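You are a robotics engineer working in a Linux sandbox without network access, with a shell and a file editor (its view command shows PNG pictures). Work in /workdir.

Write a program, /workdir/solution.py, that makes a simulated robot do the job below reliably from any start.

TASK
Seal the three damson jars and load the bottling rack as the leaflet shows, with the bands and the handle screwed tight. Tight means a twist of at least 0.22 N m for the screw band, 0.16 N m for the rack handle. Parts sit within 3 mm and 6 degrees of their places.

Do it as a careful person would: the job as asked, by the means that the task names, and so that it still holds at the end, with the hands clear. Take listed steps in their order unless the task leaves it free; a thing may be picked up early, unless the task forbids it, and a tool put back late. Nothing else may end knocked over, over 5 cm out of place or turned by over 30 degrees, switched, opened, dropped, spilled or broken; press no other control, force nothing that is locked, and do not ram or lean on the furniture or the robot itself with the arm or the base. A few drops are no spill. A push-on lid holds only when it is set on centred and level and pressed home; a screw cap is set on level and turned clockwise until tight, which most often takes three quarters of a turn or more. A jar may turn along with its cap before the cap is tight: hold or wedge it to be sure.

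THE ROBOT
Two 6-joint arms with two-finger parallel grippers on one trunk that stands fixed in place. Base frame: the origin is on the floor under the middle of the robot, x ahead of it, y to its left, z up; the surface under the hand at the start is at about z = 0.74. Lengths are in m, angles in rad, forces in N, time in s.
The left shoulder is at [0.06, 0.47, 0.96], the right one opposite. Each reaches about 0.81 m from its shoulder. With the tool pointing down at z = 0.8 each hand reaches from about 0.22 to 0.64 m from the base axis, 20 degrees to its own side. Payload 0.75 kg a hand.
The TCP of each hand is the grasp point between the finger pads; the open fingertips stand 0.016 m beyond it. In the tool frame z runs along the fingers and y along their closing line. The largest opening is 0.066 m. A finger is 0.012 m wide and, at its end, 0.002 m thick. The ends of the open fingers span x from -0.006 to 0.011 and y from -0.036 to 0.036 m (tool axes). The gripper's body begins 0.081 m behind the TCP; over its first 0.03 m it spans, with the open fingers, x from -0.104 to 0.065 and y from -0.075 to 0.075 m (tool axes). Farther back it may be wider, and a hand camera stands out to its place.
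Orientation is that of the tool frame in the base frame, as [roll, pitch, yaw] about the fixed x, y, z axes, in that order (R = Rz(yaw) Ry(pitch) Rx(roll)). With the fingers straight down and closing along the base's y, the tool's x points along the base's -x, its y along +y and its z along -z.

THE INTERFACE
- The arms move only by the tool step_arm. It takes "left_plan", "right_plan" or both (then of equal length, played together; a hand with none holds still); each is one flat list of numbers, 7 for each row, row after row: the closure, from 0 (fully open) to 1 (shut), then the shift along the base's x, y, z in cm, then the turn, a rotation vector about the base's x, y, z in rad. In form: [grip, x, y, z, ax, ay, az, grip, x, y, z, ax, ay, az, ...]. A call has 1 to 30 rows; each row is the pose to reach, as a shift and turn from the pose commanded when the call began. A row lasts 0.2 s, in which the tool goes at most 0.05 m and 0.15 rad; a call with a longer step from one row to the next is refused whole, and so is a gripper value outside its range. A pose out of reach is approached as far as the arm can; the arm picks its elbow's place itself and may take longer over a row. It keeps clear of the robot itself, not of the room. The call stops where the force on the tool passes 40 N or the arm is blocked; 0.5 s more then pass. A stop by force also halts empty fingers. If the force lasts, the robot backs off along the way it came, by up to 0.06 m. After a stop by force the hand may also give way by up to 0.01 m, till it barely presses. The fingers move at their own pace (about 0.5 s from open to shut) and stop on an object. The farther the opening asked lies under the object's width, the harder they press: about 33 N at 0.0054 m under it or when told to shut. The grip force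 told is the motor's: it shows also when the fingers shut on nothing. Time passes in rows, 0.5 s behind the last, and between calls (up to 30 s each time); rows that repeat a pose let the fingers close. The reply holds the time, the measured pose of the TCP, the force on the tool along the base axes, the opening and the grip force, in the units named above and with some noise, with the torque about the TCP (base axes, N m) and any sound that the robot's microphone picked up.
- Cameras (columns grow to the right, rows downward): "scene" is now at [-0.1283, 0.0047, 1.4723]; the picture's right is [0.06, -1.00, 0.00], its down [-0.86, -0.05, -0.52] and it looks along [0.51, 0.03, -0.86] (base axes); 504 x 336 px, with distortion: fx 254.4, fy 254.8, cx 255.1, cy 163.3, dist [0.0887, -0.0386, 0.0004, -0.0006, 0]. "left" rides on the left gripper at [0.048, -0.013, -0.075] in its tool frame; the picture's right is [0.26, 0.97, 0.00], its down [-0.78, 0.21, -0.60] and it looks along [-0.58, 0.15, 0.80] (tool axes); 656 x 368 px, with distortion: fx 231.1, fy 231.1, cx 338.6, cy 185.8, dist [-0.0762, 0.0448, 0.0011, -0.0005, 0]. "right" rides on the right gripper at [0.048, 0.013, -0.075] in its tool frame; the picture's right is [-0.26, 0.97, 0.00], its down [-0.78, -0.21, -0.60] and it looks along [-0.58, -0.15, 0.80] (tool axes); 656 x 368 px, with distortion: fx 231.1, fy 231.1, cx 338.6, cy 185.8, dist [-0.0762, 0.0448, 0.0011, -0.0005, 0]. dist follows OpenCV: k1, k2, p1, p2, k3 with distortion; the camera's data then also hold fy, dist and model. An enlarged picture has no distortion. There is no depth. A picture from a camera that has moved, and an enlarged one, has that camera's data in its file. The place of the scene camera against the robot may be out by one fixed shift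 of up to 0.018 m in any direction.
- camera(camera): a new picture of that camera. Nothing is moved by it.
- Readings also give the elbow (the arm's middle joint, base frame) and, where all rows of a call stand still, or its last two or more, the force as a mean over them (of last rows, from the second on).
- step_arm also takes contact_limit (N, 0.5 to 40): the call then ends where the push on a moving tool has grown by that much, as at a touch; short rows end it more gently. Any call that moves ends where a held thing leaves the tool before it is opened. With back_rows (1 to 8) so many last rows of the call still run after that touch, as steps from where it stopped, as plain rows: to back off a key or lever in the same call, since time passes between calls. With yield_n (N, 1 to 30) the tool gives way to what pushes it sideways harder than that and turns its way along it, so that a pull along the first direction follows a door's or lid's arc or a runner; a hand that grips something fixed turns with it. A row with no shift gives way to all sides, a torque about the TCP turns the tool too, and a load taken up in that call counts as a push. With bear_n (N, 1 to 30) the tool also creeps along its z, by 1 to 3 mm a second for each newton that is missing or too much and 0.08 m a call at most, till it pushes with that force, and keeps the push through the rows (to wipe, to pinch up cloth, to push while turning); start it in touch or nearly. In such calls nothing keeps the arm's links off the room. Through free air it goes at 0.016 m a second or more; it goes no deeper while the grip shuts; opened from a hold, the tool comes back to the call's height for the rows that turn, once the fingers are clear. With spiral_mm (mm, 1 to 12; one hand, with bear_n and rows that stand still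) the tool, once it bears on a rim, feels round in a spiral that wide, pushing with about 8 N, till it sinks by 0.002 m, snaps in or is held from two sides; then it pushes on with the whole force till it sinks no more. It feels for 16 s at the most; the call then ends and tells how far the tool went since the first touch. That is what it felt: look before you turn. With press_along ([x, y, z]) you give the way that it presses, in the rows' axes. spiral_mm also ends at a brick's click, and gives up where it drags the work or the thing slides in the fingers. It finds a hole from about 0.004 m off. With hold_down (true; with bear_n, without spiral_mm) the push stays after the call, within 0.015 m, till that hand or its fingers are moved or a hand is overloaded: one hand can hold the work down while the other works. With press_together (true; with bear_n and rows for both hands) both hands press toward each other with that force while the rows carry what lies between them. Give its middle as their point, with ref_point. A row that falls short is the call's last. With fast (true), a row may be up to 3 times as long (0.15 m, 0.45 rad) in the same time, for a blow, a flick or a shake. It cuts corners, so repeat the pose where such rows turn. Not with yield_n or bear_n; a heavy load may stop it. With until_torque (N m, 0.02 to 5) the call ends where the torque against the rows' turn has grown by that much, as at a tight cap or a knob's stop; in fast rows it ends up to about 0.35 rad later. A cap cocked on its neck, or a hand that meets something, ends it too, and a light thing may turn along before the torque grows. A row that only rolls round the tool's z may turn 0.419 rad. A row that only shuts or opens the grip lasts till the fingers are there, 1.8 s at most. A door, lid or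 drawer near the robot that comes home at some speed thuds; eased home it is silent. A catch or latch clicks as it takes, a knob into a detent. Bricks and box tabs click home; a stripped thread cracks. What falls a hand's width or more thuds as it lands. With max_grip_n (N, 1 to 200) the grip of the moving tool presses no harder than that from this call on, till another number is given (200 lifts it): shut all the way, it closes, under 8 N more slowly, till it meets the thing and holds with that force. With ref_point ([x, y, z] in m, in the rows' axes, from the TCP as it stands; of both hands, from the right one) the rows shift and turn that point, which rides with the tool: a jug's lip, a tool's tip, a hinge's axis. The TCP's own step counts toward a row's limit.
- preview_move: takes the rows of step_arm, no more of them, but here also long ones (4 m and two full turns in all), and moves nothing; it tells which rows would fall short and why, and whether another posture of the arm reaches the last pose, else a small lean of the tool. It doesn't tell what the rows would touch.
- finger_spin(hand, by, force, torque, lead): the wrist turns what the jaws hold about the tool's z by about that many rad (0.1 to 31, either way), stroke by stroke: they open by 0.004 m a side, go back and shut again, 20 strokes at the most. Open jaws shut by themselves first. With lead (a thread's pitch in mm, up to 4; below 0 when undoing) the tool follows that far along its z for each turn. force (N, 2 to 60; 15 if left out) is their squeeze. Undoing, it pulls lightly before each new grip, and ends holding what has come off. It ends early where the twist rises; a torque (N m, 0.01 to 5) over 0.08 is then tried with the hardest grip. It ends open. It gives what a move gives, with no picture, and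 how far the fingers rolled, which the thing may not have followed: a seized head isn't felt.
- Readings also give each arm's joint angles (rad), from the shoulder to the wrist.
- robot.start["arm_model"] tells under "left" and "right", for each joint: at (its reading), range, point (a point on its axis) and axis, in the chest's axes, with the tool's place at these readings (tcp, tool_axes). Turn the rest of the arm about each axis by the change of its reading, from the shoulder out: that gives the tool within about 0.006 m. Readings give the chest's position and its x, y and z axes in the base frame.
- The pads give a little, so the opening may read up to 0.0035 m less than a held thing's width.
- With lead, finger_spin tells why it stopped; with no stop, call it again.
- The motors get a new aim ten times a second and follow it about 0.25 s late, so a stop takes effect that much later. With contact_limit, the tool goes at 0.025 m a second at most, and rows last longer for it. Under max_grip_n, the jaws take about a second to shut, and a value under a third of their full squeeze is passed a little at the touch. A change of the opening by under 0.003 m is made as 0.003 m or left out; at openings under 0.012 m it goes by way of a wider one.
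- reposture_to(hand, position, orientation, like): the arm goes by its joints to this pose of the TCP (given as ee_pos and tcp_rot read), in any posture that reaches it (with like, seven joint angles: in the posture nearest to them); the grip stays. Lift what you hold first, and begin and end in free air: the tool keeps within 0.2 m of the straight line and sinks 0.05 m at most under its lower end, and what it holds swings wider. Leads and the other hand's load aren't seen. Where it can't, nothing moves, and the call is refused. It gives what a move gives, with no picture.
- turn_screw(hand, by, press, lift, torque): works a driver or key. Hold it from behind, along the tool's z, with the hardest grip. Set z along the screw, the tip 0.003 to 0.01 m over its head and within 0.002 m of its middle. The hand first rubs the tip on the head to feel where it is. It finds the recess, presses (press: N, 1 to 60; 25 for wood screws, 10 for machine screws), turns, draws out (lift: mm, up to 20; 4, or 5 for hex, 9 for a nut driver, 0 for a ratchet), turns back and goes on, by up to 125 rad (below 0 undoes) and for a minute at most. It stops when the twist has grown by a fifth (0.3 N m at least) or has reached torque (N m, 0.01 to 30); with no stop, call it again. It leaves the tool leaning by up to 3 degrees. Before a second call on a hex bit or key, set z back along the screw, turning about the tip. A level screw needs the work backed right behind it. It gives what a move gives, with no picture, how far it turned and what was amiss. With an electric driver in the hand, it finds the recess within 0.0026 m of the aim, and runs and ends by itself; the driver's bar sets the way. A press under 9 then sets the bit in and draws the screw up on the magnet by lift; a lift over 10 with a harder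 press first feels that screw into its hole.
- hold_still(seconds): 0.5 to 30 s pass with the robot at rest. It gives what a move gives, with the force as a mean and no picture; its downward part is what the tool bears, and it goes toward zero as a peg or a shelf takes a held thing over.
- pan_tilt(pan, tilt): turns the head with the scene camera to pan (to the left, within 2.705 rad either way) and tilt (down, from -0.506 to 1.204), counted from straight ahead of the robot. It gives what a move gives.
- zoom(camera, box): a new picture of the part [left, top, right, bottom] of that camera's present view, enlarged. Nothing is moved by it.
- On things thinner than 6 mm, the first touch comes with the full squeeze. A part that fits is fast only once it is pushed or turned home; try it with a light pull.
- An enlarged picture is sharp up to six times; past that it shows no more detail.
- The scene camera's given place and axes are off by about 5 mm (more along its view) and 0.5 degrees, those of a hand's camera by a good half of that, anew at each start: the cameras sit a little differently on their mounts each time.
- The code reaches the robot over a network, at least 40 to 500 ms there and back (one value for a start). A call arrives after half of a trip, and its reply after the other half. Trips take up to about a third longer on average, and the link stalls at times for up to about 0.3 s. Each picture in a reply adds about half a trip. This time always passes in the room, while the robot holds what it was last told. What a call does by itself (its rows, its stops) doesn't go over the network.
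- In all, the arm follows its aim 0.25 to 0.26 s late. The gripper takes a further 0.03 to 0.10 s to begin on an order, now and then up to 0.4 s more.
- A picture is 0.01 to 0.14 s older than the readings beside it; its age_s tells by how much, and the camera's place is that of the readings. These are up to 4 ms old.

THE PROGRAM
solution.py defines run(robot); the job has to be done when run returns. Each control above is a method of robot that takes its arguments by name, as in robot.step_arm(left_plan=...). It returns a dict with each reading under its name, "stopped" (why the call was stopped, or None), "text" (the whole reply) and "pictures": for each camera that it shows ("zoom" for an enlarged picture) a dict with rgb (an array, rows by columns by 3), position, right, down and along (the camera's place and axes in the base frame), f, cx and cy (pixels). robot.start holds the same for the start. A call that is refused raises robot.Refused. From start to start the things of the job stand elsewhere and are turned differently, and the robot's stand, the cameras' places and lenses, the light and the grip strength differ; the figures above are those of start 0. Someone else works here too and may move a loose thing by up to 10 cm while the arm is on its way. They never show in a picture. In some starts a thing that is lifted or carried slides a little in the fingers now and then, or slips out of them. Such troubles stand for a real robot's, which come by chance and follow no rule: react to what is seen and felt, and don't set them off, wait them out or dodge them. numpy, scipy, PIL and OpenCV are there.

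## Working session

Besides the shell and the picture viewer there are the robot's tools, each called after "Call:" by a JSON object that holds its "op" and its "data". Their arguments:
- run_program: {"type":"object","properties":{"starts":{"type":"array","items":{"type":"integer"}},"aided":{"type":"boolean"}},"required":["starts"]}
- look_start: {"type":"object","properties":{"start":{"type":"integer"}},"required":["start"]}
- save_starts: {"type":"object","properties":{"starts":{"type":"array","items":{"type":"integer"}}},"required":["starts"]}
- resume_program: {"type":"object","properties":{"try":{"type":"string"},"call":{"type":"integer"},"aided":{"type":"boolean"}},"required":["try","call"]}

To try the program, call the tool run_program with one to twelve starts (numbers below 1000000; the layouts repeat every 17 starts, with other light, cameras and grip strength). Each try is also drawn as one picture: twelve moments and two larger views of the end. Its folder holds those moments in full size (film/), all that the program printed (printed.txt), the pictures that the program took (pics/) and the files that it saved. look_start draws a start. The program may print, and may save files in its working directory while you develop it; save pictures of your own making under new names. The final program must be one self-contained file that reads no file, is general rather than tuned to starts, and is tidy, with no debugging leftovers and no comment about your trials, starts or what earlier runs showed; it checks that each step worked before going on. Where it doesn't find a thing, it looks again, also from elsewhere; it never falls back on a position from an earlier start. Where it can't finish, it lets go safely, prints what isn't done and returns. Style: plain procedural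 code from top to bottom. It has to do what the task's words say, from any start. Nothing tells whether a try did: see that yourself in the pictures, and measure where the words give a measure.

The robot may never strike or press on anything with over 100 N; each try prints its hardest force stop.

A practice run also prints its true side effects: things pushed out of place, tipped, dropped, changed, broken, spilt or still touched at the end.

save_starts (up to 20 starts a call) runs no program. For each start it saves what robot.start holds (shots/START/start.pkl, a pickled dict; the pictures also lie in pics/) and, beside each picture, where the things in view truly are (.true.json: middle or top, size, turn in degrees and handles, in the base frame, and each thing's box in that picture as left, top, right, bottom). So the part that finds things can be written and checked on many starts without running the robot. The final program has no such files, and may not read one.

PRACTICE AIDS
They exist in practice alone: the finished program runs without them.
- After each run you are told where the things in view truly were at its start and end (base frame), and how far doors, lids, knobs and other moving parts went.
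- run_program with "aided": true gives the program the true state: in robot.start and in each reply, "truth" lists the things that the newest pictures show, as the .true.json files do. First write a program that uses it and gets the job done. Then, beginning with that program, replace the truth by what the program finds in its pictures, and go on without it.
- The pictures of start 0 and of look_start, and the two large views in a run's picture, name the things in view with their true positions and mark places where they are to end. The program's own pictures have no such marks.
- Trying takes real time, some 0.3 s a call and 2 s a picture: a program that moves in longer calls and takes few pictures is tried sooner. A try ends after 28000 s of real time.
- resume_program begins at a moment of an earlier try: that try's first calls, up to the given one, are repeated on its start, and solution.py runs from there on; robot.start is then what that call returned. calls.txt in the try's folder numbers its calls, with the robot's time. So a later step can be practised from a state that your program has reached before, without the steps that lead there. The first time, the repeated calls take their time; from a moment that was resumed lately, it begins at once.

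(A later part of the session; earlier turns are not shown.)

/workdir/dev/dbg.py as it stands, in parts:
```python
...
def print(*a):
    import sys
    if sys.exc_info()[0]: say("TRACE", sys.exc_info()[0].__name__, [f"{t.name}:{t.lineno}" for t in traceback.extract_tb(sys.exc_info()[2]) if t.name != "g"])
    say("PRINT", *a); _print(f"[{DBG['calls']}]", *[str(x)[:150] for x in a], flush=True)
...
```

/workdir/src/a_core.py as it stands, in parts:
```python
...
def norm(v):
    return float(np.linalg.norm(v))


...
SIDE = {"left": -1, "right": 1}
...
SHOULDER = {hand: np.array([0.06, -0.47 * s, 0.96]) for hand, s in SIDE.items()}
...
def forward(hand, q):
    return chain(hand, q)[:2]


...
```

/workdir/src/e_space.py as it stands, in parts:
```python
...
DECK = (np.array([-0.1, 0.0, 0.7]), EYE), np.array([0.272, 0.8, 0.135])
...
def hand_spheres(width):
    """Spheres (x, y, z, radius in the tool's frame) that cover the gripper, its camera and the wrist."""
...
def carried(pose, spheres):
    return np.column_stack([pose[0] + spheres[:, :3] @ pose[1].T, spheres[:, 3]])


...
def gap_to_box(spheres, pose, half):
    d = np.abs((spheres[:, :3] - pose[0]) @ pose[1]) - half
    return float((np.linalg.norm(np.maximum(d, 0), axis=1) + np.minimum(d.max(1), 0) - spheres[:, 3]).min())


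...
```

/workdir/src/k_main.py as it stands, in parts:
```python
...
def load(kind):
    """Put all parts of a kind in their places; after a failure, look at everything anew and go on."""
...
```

```bash
cd /workdir && cat > tmp/s8.py <<'E'
import glob,re,sys
# handle strokes: twist, drop, true turn per check
for run in sorted(sum([glob.glob(f'runs/{r}_start*') for r in sys.argv[1:]],[])):
    kind=None; seq=[]; out=[]
    for l in open(run+'/debug.txt'):
        if 'gripped' in l: kind=l.split()[2]; seq=[]
        elif 'twist' in l and kind=='handle':
            m=re.search(r'twist (\S+) .* z (\S+) w (\S+).*handle:\[.*?\] y(\S+)',l)
            if m: seq.append((float(m[1]),float(m[2]),float(m[3]),int(m[4])))
        elif ' RAN ' in l and kind=='handle' and seq:
            out.append((l.split()[2:],seq)); seq=[]
    print(run[5:], 'free drops', [round(s[0][1]-min(x[1] for x in s),1) for r,s in out[:-1]], 'maxtw', [round(max(x[0] for x in s),2) for r,s in out[:-1]])
    if out:
        r,s=out[-1]; prev=None; t=[]
        for x in s[-7:]:
            t.append('%d/%.1f/%s'%(round(100*x[0]), s[0][1]-x[1], '' if prev is None else (prev-x[3])%360 if (prev-x[3])%360<300 else 0)); prev=x[3]
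        print('    last', r, ' '.join(t))
E
python3 tmp/s8.py 040 041 042
```

```text
040_start170 free drops [1.7, 1.9, 1.6] maxtw [0.07, 0.08, 0.11]
    last ['90', 'True'] 4/0.0/ 8/0.1/30 13/0.3/29
040_start172 free drops [1.4, 1.4, 1.8] maxtw [0.12, 0.08, 0.07]
    last ['90', 'True'] 6/0.0/ 9/0.2/30 27/0.4/23
040_start173 free drops [0.7, 1.5, 0.9, 1.0, 1.1, 1.2] maxtw [0.08, 0.05, 0.08, 0.09, 0.06, 0.09]
    last ['60', 'True'] 1/0.0/ 21/1.5/19
040_start174 free drops [1.6, 1.6, 1.5] maxtw [0.08, 0.07, 0.08]
    last ['90', 'True'] 8/0.0/ 2/0.4/30 23/0.2/29
040_start176 free drops [1.6, 1.5, 1.2] maxtw [0.05, 0.1, 0.11]
    last ['90', 'True'] 8/0.0/ 2/0.2/30 33/0.4/29
040_start182 free drops [1.9, 1.5, 1.9] maxtw [0.08, 0.05, 0.09]
    last ['90', 'True'] 5/0.0/ 5/0.3/30 29/0.4/29
040_start183 free drops [1.9, 1.5, 3.0] maxtw [0.07, 0.08, 0.08]
    last ['90', 'True'] 5/0.0/ 6/0.0/30 25/0.4/29
040_start184 free drops [1.0, 0.6, 0.7, 2.4, 0.8, 1.4, 0.9, 3.7] maxtw [0.05, 0.07, 0.05, 0.07, 0.04, 0.1, 0.07, 0.17]
    last ['30', 'True'] 20/0.0/
041_start188 free drops [0.9, 1.0, 0.7, 0.7, 0.9, 0.9, 0.6, 0.6] maxtw [0.11, 0.05, 0.07, 0.05, 0.03, 0.07, -0.01, 0.07]
    last ['142', 'True'] 2/0.0/ 1/0.4/28 -5/0.4/27 6/0.9/20 21/2.0/0
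041_start192 free drops [1.4, 1.4, 1.4] maxtw [0.09, 0.1, 0.09]
    last ['90', 'True'] 4/0.0/ 4/0.4/30 29/0.8/28
041_start194 free drops [1.7, 1.7, 1.8] maxtw [0.05, 0.12, 0.11]
    last ['150', 'True'] 3/0.0/ 3/0.3/30 8/0.5/16 7/1.7/4 19/2.4/0
041_start195 free drops [1.4, 1.5, 1.8] maxtw [0.07, 0.08, 0.06]
    last ['120', 'True'] 3/0.0/ 6/0.1/30 9/0.3/30 18/1.0/19
041_start197 free drops [1.5, 1.2, 1.6] maxtw [0.11, 0.11, 0.11]
    last ['90', 'True'] 6/0.0/ 5/0.2/31 15/0.5/29
041_start198 free drops [1.4, 1.8, 1.7] maxtw [0.07, 0.09, 0.06]
    last ['90', 'True'] 10/0.0/ 8/0.3/30 23/0.5/29
041_start202 free drops [1.4, 1.9, 1.9] maxtw [0.08, 0.05, 0.07]
    last ['90', 'True'] 3/0.0/ 2/0.1/30 24/0.4/28
041_start203 free drops [3.6, 2.2, 2.4] maxtw [0.07, 0.08, 0.1]
    last ['90', 'True'] 8/0.0/ 3/-0.1/30 29/0.4/27
042_start187 free drops [1.4, 1.2, 1.6] maxtw [0.1, 0.08, 0.1]
    last ['90', 'True'] 5/0.0/ 11/0.1/30 20/0.2/20
042_start189 free drops [1.5, 1.2, 1.7] maxtw [0.07, 0.08, 0.07]
    last ['90', 'True'] 4/0.0/ 6/0.2/30 27/0.5/26
042_start190 free drops [1.0, 0.5, 1.0, 0.7, 0.8, 0.6, 4.3] maxtw [0.06, 0.07, 0.06, 0.02, 0.05, 0.09, 0.15]
    last ['142', 'True'] 8/0.0/ 14/2.8/0 3/4.8/0 10/3.6/1 24/2.6/0
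042_start191 free drops [1.2, 1.6, 1.6] maxtw [0.08, 0.09, 0.09]
    last ['90', 'True'] 3/0.0/ 7/0.2/30 15/0.2/30
042_start193 free drops [2.0, 3.3, 1.9] maxtw [0.08, 0.1, 0.08]
    last ['90', 'True'] 3/0.0/ 6/0.4/30 15/1.4/17
042_start196 free drops [0.7, 0.8, 0.6, 1.1, 0.9, 0.7, 0.5, 0.7] maxtw [0.11, 0.11, 0.09, 0.13, 0.07, 0.04, 0.07, 0.05]
    last ['60', 'True'] 2/0.0/ 21/1.3/12
042_start199 free drops [1.4, 1.3, 1.3, 10.3] maxtw [0.07, 0.06, 0.07, 0.14]
    last ['90', 'True'] 1/0.0/ 12/0.1/0 24/0.2/3
042_start200 free drops [1.7, 1.5, 1.6] maxtw [0.08, 0.07, 0.1]
    last ['90', 'True'] 6/0.0/ 9/0.2/30 24/0.6/29
```

```bash
cd /workdir && cat src/h_plan.py
```

```text
# ---------------------------------------------------------------- choosing grips

STROKE_STEP = np.pi / 24
STEADY_BEND = 0.62  # with its elbow straighter than this (rad), an arm jumps by millimetres
REGRIP_COST = 5.0
UPRIGHT = (0, 12, -12, 24, -24, 35, -35, 45, -45, 55)
LYING = (0, 10, 20, 30, 35, -35, 45, -45, 55, -55, 65, -65, 78, -78, 90, -90, 110, -110)
# Where a part is held: height on it (mm), width there (mm), how far off its axis (mm), how far behind the fingertips
# (mm), a cost, and the angles (degrees) between the tool and the part's axis.
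HOLDS = {
    "jar": [(79, 53, 0, 7, 0, UPRIGHT), (75, 53, 0, -2, 4, (55,)), (72, 53, 0, -11, 8, (56,))],
    "ring": [(1.2, 5, 23.5, 4.4, 0, UPRIGHT), (1.2, 5, -23.5, 4.4, 0, UPRIGHT)],
    "lid": [(5, 52, 0, 4.2, 0, UPRIGHT)],
    "band": [(15, 60, 0, 8, 0, UPRIGHT)],
    "handle": [(117, 34, 0, 7, 0, LYING), (83, 16, 0, 4, 1, (70, -70, 90, -90, 110, -110))],
    "thermometer": [(91.5, 42, 0, 7, 0, LYING), (66, 5.5, 0, 5, 1, (70, -70, 90, -90, 110, -110, 128, -128, 136, -136)),
                    (45, 5.5, 0, 6, 1, (150, -150, 165, -165))],
}
# The angles between which the hand's camera sees both a part and the seat that it goes into.
SEAT_LEAN = {"jar": (-46, 36), "lid": (-46, 46), "band": (-46, 46), "handle": (-1, 21), "thermometer": (-1, 36)}
WEIGHT = {"jar": 2.7, "ring": 0.2, "lid": 0.2, "band": 0.2, "handle": 0.8, "thermometer": 0.2}


def pad_point(up, below):
    """The middle of the finger's face where it stands this far above its lowest corner, up being a tool direction."""
    rim = np.array([finger_section(back, 0, 1)[corner] for back, corner in ((40, 0), (0, 0), (0, 2), (40, 2))])
    heights = rim @ up - (rim @ up).min() - below
    cuts = [a + (b - a) * p / (p - q) for a, b, p, q in zip(rim, rim[1:], heights, heights[1:]) if p * q < 0]
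    return np.mean(cuts, axis=0) * [1, 0, 1]


def grips(kind):
    """The ways to hold a part; "pose" is the part's pose in the tool's frame."""
    found = []
    for height, width, aside, back, cost, leans in HOLDS[kind]:
        for lean in np.radians(leans):
            R = (ry(-lean) @ DOWN).T
            pad = np.array([PAD - 0.07e-3 * back, 0, TIP - back / 1e3])
            if kind in ("ring", "lid"):
                pad = pad_point(R[:, 2], back / 1e3)
            found.append({"pose": (pad - R @ [0, aside / 1e3, height / 1e3], R), "pad": pad, "lean": lean, "number": len(found),
                          "cost": cost + 0.15 * (lean < 0) + 2 * max(0, -lean - 0.25) * (kind in FLAT),
                          "width": width / 1e3, "opening": min(MAX_OPENING, (width + (8 if width < 20 else 16)) / 1e3)})
    return found


def mishaps(kind, hand, grip):
    """How often this grip has been taken without the move ending well."""
    return WORLD["mishaps"].count((kind, hand, grip["number"]))


def way_out(tool):
    """The direction in which open fingers come and go."""
    return unit(UP - tool[1][:, 2])


def posture_cost(q):
    """Stretched, twisted and nearly singular postures are less exact."""
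    limits = np.exp(-(np.minimum(q - JOINT_MIN, JOINT_MAX - q)) / 0.12).sum()
    return float(limits + 2 * np.exp((JOINT_MIN[2] - q[2]) / 0.3) + 0.25 * q[3] ** 2 + 0.02 * q[5] ** 2)


def tool_at(pose, grip, spin):
    return compose((pose[0], pose[1] @ rz(spin)), invert(grip["pose"]))


def stance_cost(hand, tool, spheres, skip, bound=np.inf, rise=0.02):
    """How awkward it is to have the tool there and to come and go; infinite where it cannot be done."""
    askew = 6 * tool[1][2, 1] ** 2
    q = joints_for(hand, tool, 0.02) if tool[1][2, 2] < -0.4 and askew < bound else None
    if q is None or posture_cost(q) + askew > bound:
        return np.inf
    around = arm_spheres(hand, q, spheres)
    solid = around[around[:, 3] > 0]
    room = min(gap(around, skip, 0.015), gap(solid, skip, 0.02) - 0.004, headroom(solid) - 0.004)
    out = joints_for(hand, shifted(tool, 0.035 * way_out(tool)), 0.02)
    up = joints_for(hand, shifted(tool, rise * UP), 0.02)
    if room < 0.001 or headroom(around) < -0.004 or out is None or up is None or np.abs(up - q).max() > 1:
        return np.inf
    for share in (0.5, 1):
        room = min(room, gap(around + np.r_[0.035 * share * way_out(tool), 0], skip, 0.015))
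    cost = max(posture_cost(q), posture_cost(up)) + 2.5 * np.exp(-room / 0.004) + askew
    cost += 300 * max(0.0, -headroom(around))
    return cost if room > 0.001 else np.inf


def spins(pose):
    """Turns about a part's axis that are worth trying; the first has the jaws level."""
    axis = pose[1][:, 2]
    if abs(axis[2]) > 0.985:
        return np.arange(24) * np.pi / 12
    level = pose[1].T @ cross(UP, axis)
    first = np.arctan2(level[1], level[0]) - np.pi / 2
    return [first + half + off for off in (0, 0.2, -0.2, 0.35, -0.35, 0.5, -0.5, 0.6, -0.6) for half in (0, np.pi)]


def best_stance(hand, pose, grip, skip, rise=0.02):
    """The cost and tool pose of the best way to have the jaws round a part that has this pose."""
    spheres, best = hand_spheres(grip["opening"]), (np.inf, None)
    for spin in spins(pose):
        tool = tool_at(pose, grip, spin)
        cost = stance_cost(hand, tool, spheres, skip, best[0], rise)
        if cost < best[0]:
            best = cost, tool
    return best


def stances(kind, pose, skip, rise=0.02):
    """For each hand and grip (by its number) that can be had at this pose, the cost."""
    found = {}
    for hand in SIDE:
        if norm((pose[0] - SHOULDER[hand])[:2]) < 0.8 + HEIGHT[kind]:
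            for number, grip in enumerate(grips(kind)):
                cost, tool = best_stance(hand, pose, grip, skip, rise)
                if tool is not None:
                    cost += grip["cost"] + mishaps(kind, hand, grip)
                    cost += 400 * max(0.0, shoulder_load(hand, joints_for(hand, tool), WEIGHT[kind]) - EASY_LOAD)
                    found[hand, number] = cost + 1.5 * (1 + tool[1][2, 2])
    return found


def best_stroke(hand, pose, grip, skip, bend):
    """Tool poses, a step apart, along the longest clockwise turn of a part by this grip, the elbow keeping this bend."""
    spheres, run, best = hand_spheres(grip["opening"]), [], []
    tools = [tool_at(pose, grip, -i * STROKE_STEP) for i in range(round(2 * np.pi / STROKE_STEP))]
    free = [stance_cost(hand, tool, spheres, skip, 3.0) < np.inf and joints_for(hand, tool)[2] > bend for tool in tools]
    for tool, usable in zip(2 * tools, 2 * free):
        if not usable or run and np.abs(joints_for(hand, tool) - joints_for(hand, run[-1])).max() > 3 * STROKE_STEP:
            run = []
        run = run + [tool] if usable else []
        best = max(best, run, key=len)
    return best


# ---------------------------------------------------------------- choosing the next move

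def lying_on(part):
    """The loose parts that lie over this one."""
    def covered(a, b):
        eye = a["pose"][0] + 50 * UP
        p, R = b["pose"]
        return hidden(R.T @ (eye - p), (outline(a["kind"], a["pose"], eye, 0.002)[0] - p) @ R, SHAPE[b["kind"]]).sum()

    return [other for other in loose() if other is not part and covered(part, other) > covered(other, part)]


def resting_poses(part):
    """Poses in which a part can be put down on the bare table: some for each arm and some for both."""
    kind, table = part["kind"], WORLD["table"]
    spots = [p for p in table_grid(0.02).reshape(-1, 3) if cv2.pointPolygonTest(table, p[:2].tolist(), True) > 0.02]
    room = np.array([gap(np.r_[p + 0.008 * UP, 0][None], [part], 0.1) for p in spots])
    far = np.array([[norm((p - SHOULDER[hand])[:2]) for hand in SIDE] for p in spots])
    chosen, poses = [], []
    for awkward in 2 * [np.abs(far[:, 0] - 0.43), np.abs(far[:, 1] - 0.43), far.max(1), 2 * far.max(1)]:
        fresh = np.array([all(norm(p - other) > 0.07 for other in chosen) for p in spots])
        chosen.append(spots[np.argmax(np.minimum(room, SIZE[kind] + 0.04) - 0.2 * awkward + fresh + (room > 0.04))])
    tilts = {"handle": (0, 88.3), "thermometer": (78, 90, 180)}.get(kind, (0,))
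    for spot, tilt in itertools.product(chosen, np.radians(tilts)):
        for a in np.arange(8 if np.sin(tilt) > 0.5 else 1) * np.pi / 4:
            R = rz(a) @ ry(tilt)
            pose = np.r_[(spot - 0.7 * HEIGHT[kind] * R[:, 2])[:2], resting(kind, R)], R
            spheres = carried(pose, part_spheres(kind))
            if gap(spheres, [part]) > 0.012 and cv2.pointPolygonTest(table, pose[0][:2].tolist(), True) > 0:
                poses.append(pose)
    return poses


def detour(part, starts, goals):
    """The cheapest way to a grip among goals by putting the part down once or twice.

    Gives its cost, and the first move: hand and grip number, and the pose to put it down in.
    """
    stops = [(pose, with_full_rack(stances, part["kind"], pose, [part])) for pose in resting_poses(part)]
    held, best = {key: (cost, key, None) for key, cost in starts.items()}, (np.inf, None, None)
    for _ in range(2):
        before, held = held, {}
        for pose, here in stops:
            shared = [key for key in here if key in before]
            if shared:
                key = min(shared, key=lambda key: before[key][0] + here[key])
                cost, first, stop = before[key]
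                cramped = 60 * (0.03 - gap(carried(pose, part_spheres(part["kind"])), [part]))
                for then in here:
                    total = cost + here[key] + here[then] + cramped + REGRIP_COST
                    if total < held.get(then, (np.inf,))[0]:
                        held[then] = total, first, stop or pose
        for key in set(held) & set(goals):
            if held[key][0] + goals[key] < best[0]:
                best = (held[key][0] + goals[key],) + held[key][1:]
    return best


def seat_stances(kind, place, part):
    """The costs of the grips that can seat a part; one that leans far lets a lid or band swing when it touches."""
    found = stances(kind, seat_of(kind, place), [part] + stack(place), DEPTH[kind] + 0.015)
    leans, (least, most) = [np.degrees(grip["lean"]) for grip in grips(kind)], SEAT_LEAN.get(kind, (-90, 90))
    return {key: cost * (3 if kind == "handle" else 2) + 6 * (kind in ("lid", "band") and abs(leans[key[1]]) > 40)
            for key, cost in found.items() if least < leans[key[1]] < most}


def clearing_move(part, depth=0):
    """The move (part, hand and grip, pose) that puts a part, or first what is in its way, aside."""
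    starts = stances(part["kind"], part["pose"], [part])
    if lying_on(part) or not starts:
        return unblocking_move(part, depth)
    _, key, pose = detour(part, starts, {(hand, n): 0.5 * grip["cost"] + 2 * abs(abs(grip["lean"]) - 0.8) for hand in SIDE
                                         for n, grip in enumerate(grips(part["kind"]))})
    if key is None:
        raise RuntimeError(f"the {part['kind']} cannot be put aside")
    return part, key, pose


def unblocking_move(part, depth=0):
    """The move that takes away what lies on a part or keeps the fingers from it."""
    spheres = carried(part["pose"], part_spheres(part["kind"]))
    near = [other for other in loose() if other is not part and gap_to_part(spheres, other["kind"], other["pose"]) < 0.12]
    freeing = [some for n in (1, 2) for some in itertools.combinations(near, n)
               if not lying_on(part) and stances(part["kind"], part["pose"], [part, *some])]
    if depth > 2 or not freeing and not lying_on(part):
        raise RuntimeError(f"the {part['kind']} cannot be reached")
    return clearing_move((lying_on(part) or freeing[0])[0], depth + 1)


def with_full_rack(function, *arguments):
    """The function's result as it would be with a jar in each cup."""
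    parts = WORLD["parts"]
    WORLD["parts"] = parts + [{"kind": "jar", "pose": shifted(seat_of("jar", place), 0.006 * UP), "done": True}
                              for place in open_places("jar")]
    result = function(*arguments)
    WORLD["parts"] = parts
    return result


def in_the_way(part, kind):
    """Whether a part has to go before those of this kind are loaded: it lies on the rack, or jars would shut it in."""
    lowered = carried(shifted(part["pose"], -0.004 * UP), part_spheres(part["kind"]))
    if any(other.get("done") and gap_to_part(lowered, other["kind"], other["pose"]) < 0 for other in WORLD["parts"]):
        return True
    arguments = part["kind"], part["pose"], [part]
    return part["kind"] != kind == "jar" and not with_full_rack(stances, *arguments) and bool(stances(*arguments))


def next_move(kind):
    """What to do next for a part of this kind: the part, the hand and grip, and a place's number or a pose to go to."""
    parts, places = loose(kind), open_places(kind)
    for other in loose():
        if in_the_way(other, kind):
            return clearing_move(other)
    if not parts:
        raise RuntimeError(f"no {kind} is found")
    starts = [{} if lying_on(part) else stances(kind, part["pose"], [part]) for part in parts]
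    goals = [seat_stances(kind, place, parts[0]) for place in places]
    direct = {(i, j): min([(start[key] + goal[key], key) for key in start if key in goal] + [(4 * REGRIP_COST, ())])
              for i, start in enumerate(starts) for j, goal in enumerate(goals)}
    pairings = [list(zip(some, order_)) for some in itertools.permutations(range(len(parts)), min(len(parts), len(places)))
                for order_ in itertools.permutations(range(len(places)), len(some))]
    pairs = min(pairings, key=lambda pairs: sum(direct[pair][0] for pair in pairs))
    i, j = max(pairs, key=lambda pair: (bool(starts[pair[0]]), min(goals[pair[1]].values(), default=0)))
    if not starts[i]:
        return unblocking_move(parts[i])
    cost, key = direct[i, j]
    if cost > 1.5 * REGRIP_COST:
        longer, first, pose = detour(parts[i], starts[i], goals[j])
        if longer < cost or not key:
            if first is None:
                raise RuntimeError(f"no way is found to bring the {kind} to its place")
            return parts[i], first, pose
    return parts[i], key, places[j]
```

```bash
cd /workdir && cat src/a_core.py src/e_space.py
```

```text
"""Seal three damson jars and load the bottling rack as the leaflet shows."""
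import itertools

import cv2
import numpy as np
from scipy.optimize import least_squares
from scipy.spatial.transform import Rotation

# ---------------------------------------------------------------- geometry

TABLE = 0.74
UP = np.array([0.0, 0.0, 1.0])
EYE = np.eye(3)
DOWN = np.diag([-1.0, 1.0, -1.0])


def norm(v):
    return float(np.linalg.norm(v))


def unit(v):
    return np.asarray(v, float) / max(norm(v), 1e-12)


def cross(a, b):
    return np.array([a[1] * b[2] - a[2] * b[1], a[2] * b[0] - a[0] * b[2], a[0] * b[1] - a[1] * b[0]])


def rx(a):
    c, s = np.cos(a), np.sin(a)
    return np.array([[1, 0, 0], [0, c, -s], [0, s, c]])


def ry(a):
    c, s = np.cos(a), np.sin(a)
    return np.array([[c, 0, s], [0, 1, 0], [-s, 0, c]])


def rz(a):
    c, s = np.cos(a), np.sin(a)
    return np.array([[c, -s, 0], [s, c, 0], [0, 0, 1]])


def turn(v):
    """The rotation matrix of a rotation vector."""
    return cv2.Rodrigues(np.asarray(v, float))[0]


def turn_of(R):
    """The rotation vector of a rotation matrix."""
    return Rotation.from_matrix(R).as_rotvec()


def angle(a, b):
    return float(np.arctan2(norm(cross(a, b)), np.dot(a, b)))


def swing(a, b):
    """The smallest rotation that takes direction a to direction b."""
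    axis = cross(a, b)
    if norm(axis) < 1e-9:
        axis = cross(a, [0.6, 0.7, 0.3])
    return turn(unit(axis) * angle(a, b))


def heading(a):
    return np.array([np.cos(a), np.sin(a), 0.0])


def compose(a, b):
    """Poses are (position, rotation) pairs; this is pose b, given in frame a, in a's own frame of reference."""
    return a[0] + a[1] @ b[0], a[1] @ b[1]


def invert(a):
    return -a[1].T @ a[0], a[1].T


def shifted(a, d):
    return a[0] + d, a[1]


# ---------------------------------------------------------------- the arms' kinematics

SIDE = {"left": -1, "right": 1}
OTHER = {"left": "right", "right": "left"}
SHOULDER = {hand: np.array([0.06, -0.47 * s, 0.96]) for hand, s in SIDE.items()}
UPPER_ARM = np.array([0.05955, 0.0, 0.3])
FOREARM = 0.3
WRIST_TO_TCP = 0.1997
LINK_TO_TOOL = np.array([[0, 0, 1.0], [0, 1, 0], [-1, 0, 0]])
# Joint ranges that are used: the elbow stays bent and the wrist stays away from its straight, singular posture.
JOINT_MIN = np.array([-1.2, -1.1, 0.42, -2.9, 0.28, -2.97])
JOINT_MAX = np.array([1.7, 1.21, 2.9, 2.9, 2.12, 2.97])
OVERRUN = np.array([0.05, 0.01, 0.02, 0.05, 0.04, 0.05])  # how far a move that is under way may pass them
MAX_OPENING = 0.066

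ARM = {}


def chain(hand, q):
    """The nominal tool pose at joint angles q, with the joints' axes and a point on each."""
    s, base = SIDE[hand], SHOULDER[hand]
    waist = rz(s * q[0])
    upper = waist @ ry(q[1])
    fore = upper @ ry(q[2] - np.pi / 2)
    rolled = fore @ rx(s * q[3])
    palm = rolled @ ry(q[4]) @ rx(s * q[5])
    elbow = base + upper @ UPPER_ARM
    wrist = elbow + FOREARM * fore[:, 0]
    axes = np.array([s * UP, waist[:, 1], waist[:, 1], s * fore[:, 0], rolled[:, 1], s * palm[:, 0]])
    points = np.array([base, base, elbow, wrist, wrist, wrist])
    return wrist + WRIST_TO_TCP * palm[:, 0], palm @ LINK_TO_TOOL, axes, points


def forward(hand, q):
    return chain(hand, q)[:2]


def inverse(hand, pose):
    """Joint angles for a nominal tool pose, or None where it is out of reach."""
    s, palm = SIDE[hand], pose[1] @ LINK_TO_TOOL.T
    w = pose[0] - WRIST_TO_TCP * palm[:, 0] - SHOULDER[hand]
    out, a, d = np.hypot(w[0], w[1]), norm(UPPER_ARM), norm(w)
    if not 0.05 < d < a + FOREARM - 1e-4:
        return None
    kink = np.arctan2(UPPER_ARM[0], UPPER_ARM[2])
    waist = np.arctan2(w[1], w[0])
    lift = np.arctan2(out, w[2]) - np.arccos((a * a + d * d - FOREARM ** 2) / (2 * a * d)) - kink
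    bend = np.pi - np.arccos((a * a + FOREARM ** 2 - d * d) / (2 * a * FOREARM)) + kink
    M = (rz(waist) @ ry(lift + bend - np.pi / 2)).T @ palm
    return np.array([s * waist, lift, bend, s * np.arctan2(M[1, 0], -M[2, 0]),
                     np.arccos(np.clip(M[0, 0], -1, 1)), s * np.arctan2(M[0, 1], M[0, 2])])


def gravity_levers(q):
    """How hard the arm's weight pulls on each joint, as a lever arm in m."""
    pitch = q[1] + q[2] - np.pi / 2
    upper = UPPER_ARM[0] * np.cos(q[1]) + UPPER_ARM[2] * np.sin(q[1])
    palm = 0.03 * (np.cos(pitch) * np.cos(q[4]) - np.sin(pitch) * np.cos(q[3]) * np.sin(q[4]))
    fore = 0.52 * FOREARM * np.cos(pitch) + palm
    twist = -0.03 * np.cos(pitch) * np.sin(q[3]) * np.sin(q[4])
    nod = 0.03 * (np.cos(pitch) * np.cos(q[3]) * np.cos(q[4]) - np.sin(pitch) * np.sin(q[4]))
    return np.array([0.0, 0.83 * upper + fore, fore, twist, nod, 0.0])


# An arm's errors: joint zeros (6), bending under its weight (6), base shift and turn (6), camera shift and turn (6).
ERROR_SPREAD = np.array([0.02, 0.02, 0.02, 0.03, 0.03, 0.04, 1e-6, 0.03, 0.06, 0.1, 0.1, 1e-6,
                         0.008, 0.008, 0.008, 0.01, 0.01, 0.01, 0.004, 0.004, 0.004, 0.008, 0.008, 0.008])


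def camera_pose(hand, q, errors=None):
    """Where a hand's camera truly is when its arm reads q."""
    e = ARM[hand]["errors"] if errors is None else errors
    p, R = forward(hand, q + e[:6] + e[6:12] * gravity_levers(q))
    B = turn(e[15:18])
    flange = SHOULDER[hand] + e[12:15] + B @ (p - SHOULDER[hand]), B @ R
    mount = ARM[hand]["mount"]
    return compose(flange, (mount[0] + e[18:21], turn(e[21:24]) @ mount[1]))


def tool_pose(hand, q=None):
    """Where the fingers truly are when the arm reads q (by default: now)."""
    return compose(camera_pose(hand, ARM[hand]["q"] if q is None else q), ARM[hand]["fingers"])


def joints_for(hand, pose, margin=0.0):
    """The readings at which the fingers truly have this pose, or None where the arm cannot take it."""
    e, mount = ARM[hand]["errors"], ARM[hand]["mount"]
    camera = compose(pose, invert(ARM[hand]["fingers"]))
    p, R = compose(camera, invert((mount[0] + e[18:21], turn(e[21:24]) @ mount[1])))
    B = turn(-e[15:18])
    q = inverse(hand, (SHOULDER[hand] + B @ (p - SHOULDER[hand] - e[12:15]), B @ R))
    if q is None:
        return None
    q = q - e[:6]
    q = q - e[6:12] * gravity_levers(q)
    q[5] = (q[5] + np.pi) % (2 * np.pi) - np.pi
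    return q if (q > JOINT_MIN + margin).all() and (q < JOINT_MAX - margin).all() else None




# ---------------------------------------------------------------- free space

PAD = 0.0023  # the middle of the fingertips lies this far along the tool's x
TIP = 0.016
DECK = (np.array([-0.1, 0.0, 0.7]), EYE), np.array([0.272, 0.8, 0.135])
WALL = (np.array([0.4, -0.82, 1.0]), EYE), np.array([1.0, 0.2, 1.0])
PARK = np.array([0.0, -0.28, 1.85, 0.0, 1.57, 0.0])


def finger_section(back, width, side):
    """The corners of a finger's cross-section this far (mm) behind its tip, in the tool's frame."""
    return [(x / 1e3, side * (width / 2 + y / 1e3), TIP - back / 1e3)
            for x in (-2.6 - 0.385 * back, 7.1 + 0.25 * back) for y in (0.1 * back, min(1.7 + 0.5 * back, 27))]


def hand_spheres(width):
    """Spheres (x, y, z, radius in the tool's frame) that cover the gripper, its camera and the wrist."""
    spheres = []
    for side in (-1, 1):
        for back in (0, 4, 9, 15, 22, 30, 39, 49, 60, 72):
            a, b, c, d = np.array(finger_section(back, width, side))
            spheres += [(*p, 0.0) for p in (a, b, c, d, (a + c) / 2, (b + d) / 2)]
    body = [(0, y, -85, 23) for y in (-56, -28, 0, 28, 56)] + [(52, y, -82, 17) for y in (-14, 14)]
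    body += [(30, 0, -95, 22), (-50, 0, -110, 29), (-80, 0, -112, 31)] + [(0, 0, z, 38) for z in (-120, -160, -200)]
    return np.vstack([spheres, np.array(body) / 1e3])


def part_spheres(kind):
    """Points over a part's outside, as spheres of no size in its own frame."""
    rims = [r * heading(a) + z * UP for _, _, _, r, z0, z1, _ in SHAPE[kind]
            for z in np.linspace(z0, z1, int((z1 - z0) / 0.015) + 2)
            for a in np.linspace(0, 2 * np.pi, 12 if r > 0.01 else 4, endpoint=False)]
    return np.column_stack([rims, np.zeros(len(rims))])


def carried(pose, spheres):
    return np.column_stack([pose[0] + spheres[:, :3] @ pose[1].T, spheres[:, 3]])


def gap_to_part(spheres, kind, pose):
    """The least distance from the spheres to a part; below zero they are in it."""
    P = (spheres[:, :3] - pose[0]) @ pose[1]
    x, y, r_in, r_out, z0, z1 = np.array([t[:6] for t in SHAPE[kind]]).T[:, :, None]
    r = np.hypot(P[:, 0] - x, P[:, 1] - y)
    dr, dz = np.maximum(r - r_out, np.where(r_in > 0.01, r_in - r, -1)), np.maximum(z0 - P[:, 2], P[:, 2] - z1)
    outside = np.hypot(np.maximum(dr, 0), np.maximum(dz, 0))
    return float((outside + np.minimum(np.maximum(dr, dz), 0) - spheres[:, 3]).min())


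def gap_to_box(spheres, pose, half):
    d = np.abs((spheres[:, :3] - pose[0]) @ pose[1]) - half
    return float((np.linalg.norm(np.maximum(d, 0), axis=1) + np.minimum(d.max(1), 0) - spheres[:, 3]).min())


def gap_to_boxes(spheres, *names):
    return min([1.0] + [gap_to_box(spheres, *box) for name in names for box in WORLD["boxes"].get(name, ())])


def gap(spheres, skip=(), enough=0.03):
    """The least distance, up to enough, from the spheres to the things on the table and the room around it."""
    low, high = spheres[:, :3].min(0) - 0.04 - enough, spheres[:, :3].max(0) + 0.04 + enough
    gaps = [enough, gap_to_box(spheres, *DECK) - 0.01, gap_to_box(spheres, *WALL), gap_to_boxes(spheres, *WORLD["boxes"])]
    for part in WORLD["parts"]:
        p = part["pose"][0]
        if not part.get("hand") and not any(part is other for other in skip):
            if (p > low - SIZE[part["kind"]]).all() and (p < high + SIZE[part["kind"]]).all():
                gaps.append(gap_to_part(spheres, part["kind"], part["pose"]))
    return min(gaps)


def headroom(spheres):
    return float((spheres[:, 2] - spheres[:, 3]).min()) - TABLE


def arm_spheres(hand, q, tool_spheres):
    """Spheres over the forearm and all that the tool carries, at readings q."""
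    elbow, wrist = chain(hand, q)[3][2:4]
    forearm = [(*(elbow + share * (wrist - elbow)), 0.04) for share in (0.0, 0.25, 0.5, 0.75)]
    return np.vstack([carried(tool_pose(hand, q), tool_spheres), forearm])


def tool_spheres(hand):
    """The gripper as it is, with the part it holds."""
    spheres, part = hand_spheres(ARM[hand]["width"]), ARM[hand]["held"]
    return spheres if part is None else np.vstack([spheres, carried(part["grip"], part_spheres(part["kind"]))])


def raised(hand, q, height):
    """Joint angles that lift the tool straight up, or where that is out of reach, by the shoulder."""
    pose = tool_pose(hand, q)
    higher = joints_for(hand, shifted(pose, height * UP))
    if higher is not None and np.abs(higher - q).max() < 0.8:
        return higher
    return q - np.array([0, height / max(0.25, norm((pose[0] - SHOULDER[hand])[:2])), 0, 0, 0, 0])


def upright(hand, q):
    """Joint angles like q at which a jar in the hand is upright."""
    part = ARM[hand]["held"]
    if part is None or part["kind"] != "jar":
        return q
    p, R = tool_pose(hand, q)
    level = joints_for(hand, (p, swing(R @ part["grip"][1][:, 2], UP) @ R))
    return level if level is not None and np.abs(level - q).max() < 1.0 else q


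def joint_path(hand, stations):
    """Steps of a row's length from one set of joint angles to the next."""
    path = []
    for a, b in zip(stations, stations[1:]):
        n = int(max(norm(forward(hand, b)[0] - forward(hand, a)[0]) / 0.03, np.abs(b - a).max() / 0.12)) + 1
        path += [upright(hand, a + (b - a) * (i + 1) / n) for i in range(n)]
    return path


def climb(hand, q, level):
    """Joint angles from q straight up, step by step, till the tool is at this level over the table."""
    way = [q]
    while tool_pose(hand, way[-1])[0][2] < TABLE + level and len(way) < 16:
        way.append(raised(hand, way[-1], 0.025))
    return way


def travel(hand, goal):
    """Take the arm to joint angles goal, over whatever stands in the way."""
    if ARM[hand]["lost"]:
        recover_command(hand)
    start, spheres, best = ARM[hand]["q"], tool_spheres(hand), (-np.inf, None)

    def room(q):
        around = arm_spheres(hand, q, spheres)
        return min(gap(around), headroom(around))

    ends = [(tool_pose(hand, q)[0], min(room(q), 0.02) - 0.002) for q in (start, goal)]
    for level in (0.0, 0.06, 0.1, 0.14, 0.18, 0.22, 0.26, 0.3, 0.34):
        up, down = climb(hand, start, level), climb(hand, goal, level)[::-1]
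        path = joint_path(hand, up + up[1:][-1:] + down[:-1][:1] + down)
        rooms = np.array([room(q) for q in path])
        needs = [min([0.02] + [need + 0.3 * norm((tool_pose(hand, q)[0] - p)[:2]) for p, need in ends]) for q in path]
        spare = (rooms - needs).min()
        if spare > best[0] and rooms.min() > min(ends[0][1], ends[1][1], 0.006) - 0.003:
            best = spare, path
        if spare >= 0:
            break
    if best[1] is None:
        raise RuntimeError(f"no free way for the {hand} arm")
    drive(hand, best[1])


def park(hand):
    goal = upright(hand, PARK)
    if np.abs(ARM[hand]["q"] - goal).max() > 0.1:
        travel(hand, goal)
```

```bash
cd /workdir && grep -h "PRINT" runs/04[012]_start*/debug.txt | sed 's/^\[[0-9]*\] *PRINT //' | cut -c1-140 | sort | uniq -c | sort -rn
```

```text
      7 Trying again: the jar is not where it was.
      2 Trying again: the thermometer is not where it was.
      2 Trying again: the right arm was stopped: out of reach.
      2 Trying again: the lid is not where it was.
      1 done jjjHBBBllrrrtl t 2071.4 real 2899 cpu 157 pictures 140
      1 done jjjHBBBllrrrlt t 2365.1 real 2786 cpu 192 pictures 149
      1 done jjjHBBBllrrrlt t 1985.3 real 2513 cpu 184 pictures 154
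      1 done jjjHBBBlllrrrt t 3427.7 real 4048 cpu 234 pictures 229
      1 done jjjHBBBlllrrrt t 2500.5 real 3164 cpu 151 pictures 166
      1 done jjjHBBBlllrrrt t 2446.1 real 2949 cpu 162 pictures 169
      1 done jjjHBBBlllrrrt t 2410.0 real 3023 cpu 190 pictures 193
      1 done jjjHBBBlllrrrt t 2338.0 real 3222 cpu 177 pictures 168
      1 done jjjHBBBlllrrrt t 2225.3 real 2729 cpu 157 pictures 140
      1 done jjjHBBBlllrrrt t 2135.6 real 2812 cpu 162 pictures 157
      1 done jjjHBBBlllrrrt t 2023.3 real 2704 cpu 212 pictures 148
      1 done jjjHBBBlllrrrt t 1993.2 real 2639 cpu 157 pictures 148
      1 done jjjHBBBlllrrrt t 1934.2 real 2453 cpu 153 pictures 157
      1 done jjjHBBBlllrrrt t 1926.8 real 2360 cpu 141 pictures 131
      1 done jjjHBBBlllrrrt t 1922.0 real 2519 cpu 173 pictures 148
      1 done jjjHBBBlllrrrt t 1894.7 real 2435 cpu 164 pictures 147
      1 done jjjHBBBlllrrrt t 1651.5 real 2250 cpu 156 pictures 133
      1 done jjHBBBlllrrrtj t 2275.9 real 2898 cpu 199 pictures 146
      1 done jjHBBBlllrrrtj t 2231.3 real 2977 cpu 228 pictures 163
      1 done jjHBBBlllrrrtj t 2098.2 real 2942 cpu 188 pictures 155
      1 done jjHBBBlllrrrtj t 2077.1 real 2628 cpu 196 pictures 145
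      1 done jjHBBBlllrrrtj t 1934.6 real 2619 cpu 168 pictures 151
      1 done jjBBBlllrrrtjH t 1954.2 real 2619 cpu 213 pictures 152
      1 done HBBBlllrrrtjjj t 2109.2 real 2647 cpu 188 pictures 150
      1 Trying again: the right arm was stopped: stopped in row 9 (right hand): the held thing left the tool; the commanded pose is now the measured
      1 Trying again: the right arm was stopped: stopped in row 7 (right hand): the held thing left the tool; the commanded pose is now the measured
      1 Trying again: the left arm was stopped: stopped in row 9 (left hand): the held thing left the tool; the commanded pose is now the measured o
      1 Trying again: the left arm was stopped: stopped in row 8 (left hand): the held thing left the tool; the commanded pose is now the measured o
      1 Trying again: the left arm was stopped: stopped in row 6 (left hand): the held thing left the tool; the commanded pose is now the measured o
      1 Trying again: the left arm was stopped: stopped in row 10 (left hand): the held thing left the tool; the commanded pose is now the measured 
      1 Trying again: the jaws have missed the ring.
      1 Trying again: the jar does not sit right.
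      1 Trying again: the handle is not seen in its place.
      1 Trying again: the handle does not go into its place.
      1 Trying again: the band does not go into its place.
```

```bash
cd /workdir && for s in 199 182; do d=$(ls -d runs/*start$s | tail -1); grep -n -B7 -A3 "out of reach" $d/debug.txt | sed 's/  */ /g' | cut -c1-260 | head -24; echo; done; sed -n 1,60p dev/dbg.py | cut -c1-200
```

```text
232-[381] fit v70 lid good 0.76 n 187 motion [ 2.1 -0.3 -0.1 -7. -4.5 -0.8] at [411.6 -78.1 835.9]
233-[381] fit v70 lid good 0.62 n 74 motion [-0. 0.2 0.3 39.7 12.7 -1. ] at [412.1 -78.1 825. ]
234-[381] SITS True lid [ 2.1 -0.3 -0.1] tilt 0.5 lid:[409, -81, 836] y30 t0 jar:[409, -81, 790] y-95 t0
235-[381] snap 381
236-[381] PLAN lid [234, -513, 744] tilt 0 err [-1.7, 0.0, -0.5] t0 right lean 12 w 0.052 -> 0
237-[385] fit v71 lid good 0.88 n 187 motion [ 3.1 1.1 0.6 8.9 -10.3 -0. ] at [ 237. -511.8 745.1]
238-[387] fit v72 lid good 0.91 n 279 motion [ 0.5 -0.4 0.4 -9.2 11. 0. ] at [ 237.6 -512.2 745.5]
239:[389] REPLY right hand out of reach, approached as far as the arm can row 3 (row 3: the arm would meet the robot's body; short by 0.004 m and 0.0 rad)
240-[389] TRACE RuntimeError ['load:2386', 'make_move:2356', 'take:1887', 'grasp:1866', 'reach_round:1857', 'close_in:1838', 'glide:622', 'drive:587', 'send:559']
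241:[389] PRINT Trying again: the right arm was stopped: out of reach.
242-[391] SURVEY True
243-[409] fit v73 rack good 0.76 n 394 motion [ 0.7 -0.9 0.4 -0.9 0.9 2.7] at [344.3 -76.7 757.5]
244-[409] fit v73 handle good 0.77 n 110 motion [ 1.5 -0.3 -0.1 0. -18.4 1.9] at [ 540.2 -149.4 754.6]

251-[399] fit v72 lid good 0.95 n 154 motion [ 0.2 -0. -0.1 -4.4 -9.6 -0.2] at [407.4 -74.9 835.9]
252-[403] fit v73 rack good 0.86 n 333 motion [ 0.5 -0.3 0.5 1.1 -1.1 -1.7] at [341.2 -73.7 757.5]
253-[403] fit v73 lid good 0.92 n 198 motion [ 0. 0.8 0. -6.9 0.8 0.1] at [407.3 -74.9 836. ]
254-[403] SITS True lid [0. 0.7 0. ] tilt 0.4 lid:[406, -78, 836] y30 t0 jar:[406, -79, 790] y-95 t0
255-[403] snap 403
256-[403] PLAN lid [233, -512, 745] tilt 0 err [-0.7, -0.2, -0.5] t0 right lean 12 w 0.052 -> 0
257-[407] fit v74 lid good 0.88 n 183 motion [ 3.8 -0.5 -1.2 -2.7 -12. -0. ] at [ 236.7 -512.1 743.3]
258:[408] REPLY right hand out of reach, approached as far as the arm can row 3 (row 3: the arm would meet the robot's body; short by 0.004 m and 0.0 rad)
259-[408] TRACE RuntimeError ['load:2382', 'make_move:2352', 'take:1887', 'grasp:1866', 'reach_round:1852', 'travel:812', 'drive:587', 'send:559']
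260:[408] PRINT Trying again: the right arm was stopped: out of reach.
261-[410] SURVEY True
262-[430] fit v75 rack good 0.79 n 486 motion [ 0.1 -0.6 0.6 -0.2 0.7 9.1] at [341.3 -74.2 757.6]
263-[430] fit v75 handle good 0.82 n 133 motion [14.9 -5.1 0. 0.1 9.7 -1.9] at [ 546.9 -153.5 742.2]



# ======== DEV ONLY ========
import pickle, time, traceback, os
np.set_printoptions(precision=1, suppress=True, linewidth=200)
DBG = {"n": 0, "calls": 0, "log": [], "views": [], "truth": None, "t0": time.time(), "fits": 0, "last": {}}
_print = print
def say(*a):
    with open("debug.txt", "a") as f: _print(f"[{DBG['calls']}]", *a, file=f)
def print(*a):
    import sys
    if sys.exc_info()[0]: say("TRACE", sys.exc_info()[0].__name__, [f"{t.name}:{t.lineno}" for t in traceback.extract_tb(sys.exc_info()[2]) if t.name != "g"])
    say("PRINT", *a); _print(f"[{DBG['calls']}]", *[str(x)[:150] for x in a], flush=True)
_order = order
def order(name, **k):
    r = _order(name, **k); DBG["calls"] += 1; DBG["last"] = r
    if r.get("truth") is not None:
        new = r["truth"]; DBG["truth"] = new + [t for t in DBG["truth"] or [] if not any(t["name"] == u["name"] and norm(np.subtract(t["centre"], u["centre"])) < 0.04 for u in new)][:40]; DBG["truth_n
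        for t in r["truth"]: DBG.setdefault("all", {})[t["name"], tuple(np.round(t["centre"], 2))] = t
    DBG["log"].append(dict(n=DBG["calls"], name=name, args=k, r={a: b for a, b in r.items() if a not in ("pictures", "text", "truth")},
                           arm={h: {a: np.copy(ARM[h].get(a)) for a in ("q", "aim", "sag", "band")} for h in ARM}))
    if r.get("stopped"): say("STOPPED", name, r["stopped"])
    for key in r:
        if "sound" in key or "reach" in key or "heard" in key: say("REPLY", key, r[key])
    return r
def keep_view(view):
    if "id" not in view:
        view["id"] = len(DBG["views"])
        DBG["views"].append(dict({k: view[k] for k in ("pose", "fx", "fy", "cx", "cy", "dist", "q", "tool") if k in view}, id=view["id"], call=DBG["calls"], truth=DBG.get("truth_now"), fits=[],
                                 jpg=cv2.imencode(".jpg", view["rgb"][..., ::-1], [1, 96, cv2.IMWRITE_JPEG_SAMPLING_FACTOR, 0x111111])[1], mask=np.packbits(view["mask"]), shape=view["mask"].shape))
    return DBG["views"][view["id"]]
_hand_view = hand_view
def hand_view(hand, points=None):
    v = _hand_view(hand, points); keep_view(v).update(hand=hand, width=ARM[hand]["width"]); return v
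_align = align
def align(views, parts, spread, search=0.0, covers=(), reach=0.001, roll=0.0):
    o = dict(roll=roll); f = _align(views, parts, spread, search, covers, reach, roll)
    if DBG.get("quiet"): return f
    c = middle(*parts[0])
    keep_view(views[0])["fits"].append(dict(parts=parts, spread=spread, search=search, covers=list(covers), reach=reach, o=o, fit=f, now=[(k, moved(p, c, f["motion"])) for k, p in parts]))
    if parts[0][0] != "rack" or f["good"] < 0.6 or "table" in WORLD: say(f"  fit v{views[0]['id']} {parts[0][0]} good {f['good']:.2f} n {f['count']} motion", f["motion"] * 1e3, "at", f["centre"] * 1e3
    return f
_solve = solve_errors
def solve_errors(s):
    r = _solve(s)
    if len(s) % 7 == 0: say("  solve", r, WORLD["rack"]["pose"][0] * 1e3)
    return r
NAMES = {"bottling rack": "rack", "damson jar": "jar", "rubber ring": "ring", "glass lid": "lid", "screw band": "band", "rack handle": "handle", "bottling thermometer": "thermometer"}
def truth_near(kind, p):
    T = [t for t in DBG["truth"] or [] if NAMES.get(t["name"]) == kind]
    if not T: return None
    t = min(T, key=lambda t: norm(np.array(t["centre"]) - p)); return (np.array(t["centre"]) * 1e3).round(1).tolist(), t["yaw"], t["tilt"]
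def finish():
    if "lens" in ARM.get("left", {}): snap("end")
    pickle.dump(dict(log=DBG["log"], views=DBG["views"], arm={h: {k: v for k, v in a.items() if k != "lens"} for h, a in ARM.items()}, world={k: v for k, v in WORLD.items() if k != "robot"}, extra=DBG
    print("done", "".join(p["kind"][0].upper() if p.get("tight") else p["kind"][0] for p in WORLD["parts"][1:] if p.get("done")), "t", DBG["last"].get("t"), "real", round(time.time() - DBG["t0"]), "cp
def snap(name):
    arm = {h: dict(a, lens={k: (np.zeros(v.shape[:2] + (0,)) if k == "rgb" else v) for k, v in a["lens"].items() if k in ("rgb", "mask", "pose", "fx", "fy", "cx", "cy", "dist")}) for h, a in ARM.items
    pickle.dump((arm, {k: v for k, v in WORLD.items() if k != "robot"}, DBG["calls"]), open(f"snap_{name}.pkl", "wb")); say("snap", name)
def restore(robot):
```

```bash
cd /workdir && cat > tmp/b1.py <<'E'
import pickle,glob,sys
exec(''.join(open(f).read() for f in sorted(glob.glob('src/[a-z]_*.py'))))
np.set_printoptions(precision=2,suppress=True,linewidth=200)
rows=[]
S=hand_spheres(0.066)
for run in sorted(glob.glob('runs/04[012]_start*')):
    L=pickle.load(open(run+'/log.pkl','rb'))['log']
    best={}
    for e in L:
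        for h in SIDE:
            if h+'_plan' not in e['args']: continue
            q=e['arm'][h]['q']
            if q is None or q.shape==(): continue
            P=carried(forward(h,q),S); 
            d=np.linalg.norm((P[:,:3]-SHOULDER[h])[:,:2],axis=1)-P[:,3]
            i=d.argmin(); bad=any('reach' in k for k in e['r'])
            if d[i]<0.16 or bad: rows.append((d[i],run[5:],e['n'],h,bad,P[i],q,gap_to_box(P,*DECK)))
rows.sort(key=lambda r:r[0])
seen=set()
for r in rows:
    key=(r[1],r[2]//30,r[4])
    if key in seen: continue
    seen.add(key)
    if len(seen)<22 or r[4]: print('%.3f'%r[0],r[1],r[2],r[3],r[4],(r[5]*1e3).round(),r[6],'deck %.3f'%r[7])
E
python3 tmp/b1.py
```

```text
0.053 040_start184 112 left False [115. 513. 980.  17.] [-0.01 -0.77  2.77 -0.56  1.2   0.32] deck 0.052
0.075 041_start197 184 left False [ 158.  464. 1010.   23.] [-0.65 -0.69  2.68  0.5   1.2  -1.52] deck 0.083
0.092 040_start170 280 right False [ 174. -451.  960.   23.] [-0.35 -0.4   2.71  0.64  0.97 -1.96] deck 0.047
0.105 041_start197 178 left False [ 177.  506. 1047.   17.] [-0.33 -0.63  2.43  0.07  1.24 -0.36] deck 0.133
0.107 040_start182 410 right False [ 181. -537.  952.   31.] [-0.11 -0.09  2.6  -0.15  0.81  2.67] deck 0.026
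0.109 040_start182 408 right True [ 182. -539.  908.   31.] [-0.12  0.1   2.63 -0.21  0.59  2.74] deck 0.017
0.111 042_start199 386 right False [ 184. -539.  904.   31.] [-0.12  0.12  2.62 -0.2   0.58  2.73] deck 0.019
0.112 041_start203 155 left False [175. 412. 911.  17.] [ 0.48 -0.2   2.68  0.01  0.66  0.23] deck 0.025
0.112 042_start199 389 right True [ 185. -540.  898.   31.] [-0.12  0.15  2.62 -0.23  0.55  2.75] deck 0.018
0.113 042_start199 391 right False [ 186. -539.  941.   31.] [-0.12 -0.03  2.6  -0.16  0.76  2.67] deck 0.027
0.113 041_start202 164 left False [186. 438. 931.  17.] [ 0.29 -0.27  2.65  0.07  0.78  0.02] deck 0.042
0.123 042_start191 123 left False [193. 426. 970.  17.] [ 0.41 -0.34  2.55 -0.05  0.98  0.13] deck 0.058
0.126 040_start174 153 left False [195. 422. 915.  17.] [ 0.42 -0.15  2.62 -0.06  0.71  0.16] deck 0.039
0.127 040_start182 445 right False [ 187. -476.  839.    0.] [ 0.04  0.14  2.54 -0.36  0.84  2.73] deck 0.015
0.128 040_start174 148 left False [197. 424. 969.  17.] [ 0.41 -0.32  2.53 -0.06  0.97  0.15] deck 0.062
0.131 042_start191 32 left False [ 135.  319. 1077.   38.] [ 1.11 -0.43  2.65 -0.75  0.36 -0.37] deck 0.066
0.131 040_start174 32 left False [ 130.  316. 1076.   38.] [ 1.15 -0.42  2.65 -0.75  0.36 -0.37] deck 0.061
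0.142 041_start197 32 left False [ 153.  316. 1075.   38.] [ 1.03 -0.38  2.62 -0.77  0.34 -0.36] deck 0.075
0.145 040_start174 25 left False [ 205.  358. 1078.   38.] [ 0.66 -0.38  2.6   0.79  0.39 -2.57] deck 0.086
0.147 042_start191 25 left False [ 211.  362. 1077.   38.] [ 0.62 -0.36  2.6   0.79  0.39 -2.56] deck 0.088
0.150 041_start202 359 right False [ 233. -471.  954.   23.] [-0.37 -0.21  2.56  0.66  0.83 -1.87] deck 0.089
```

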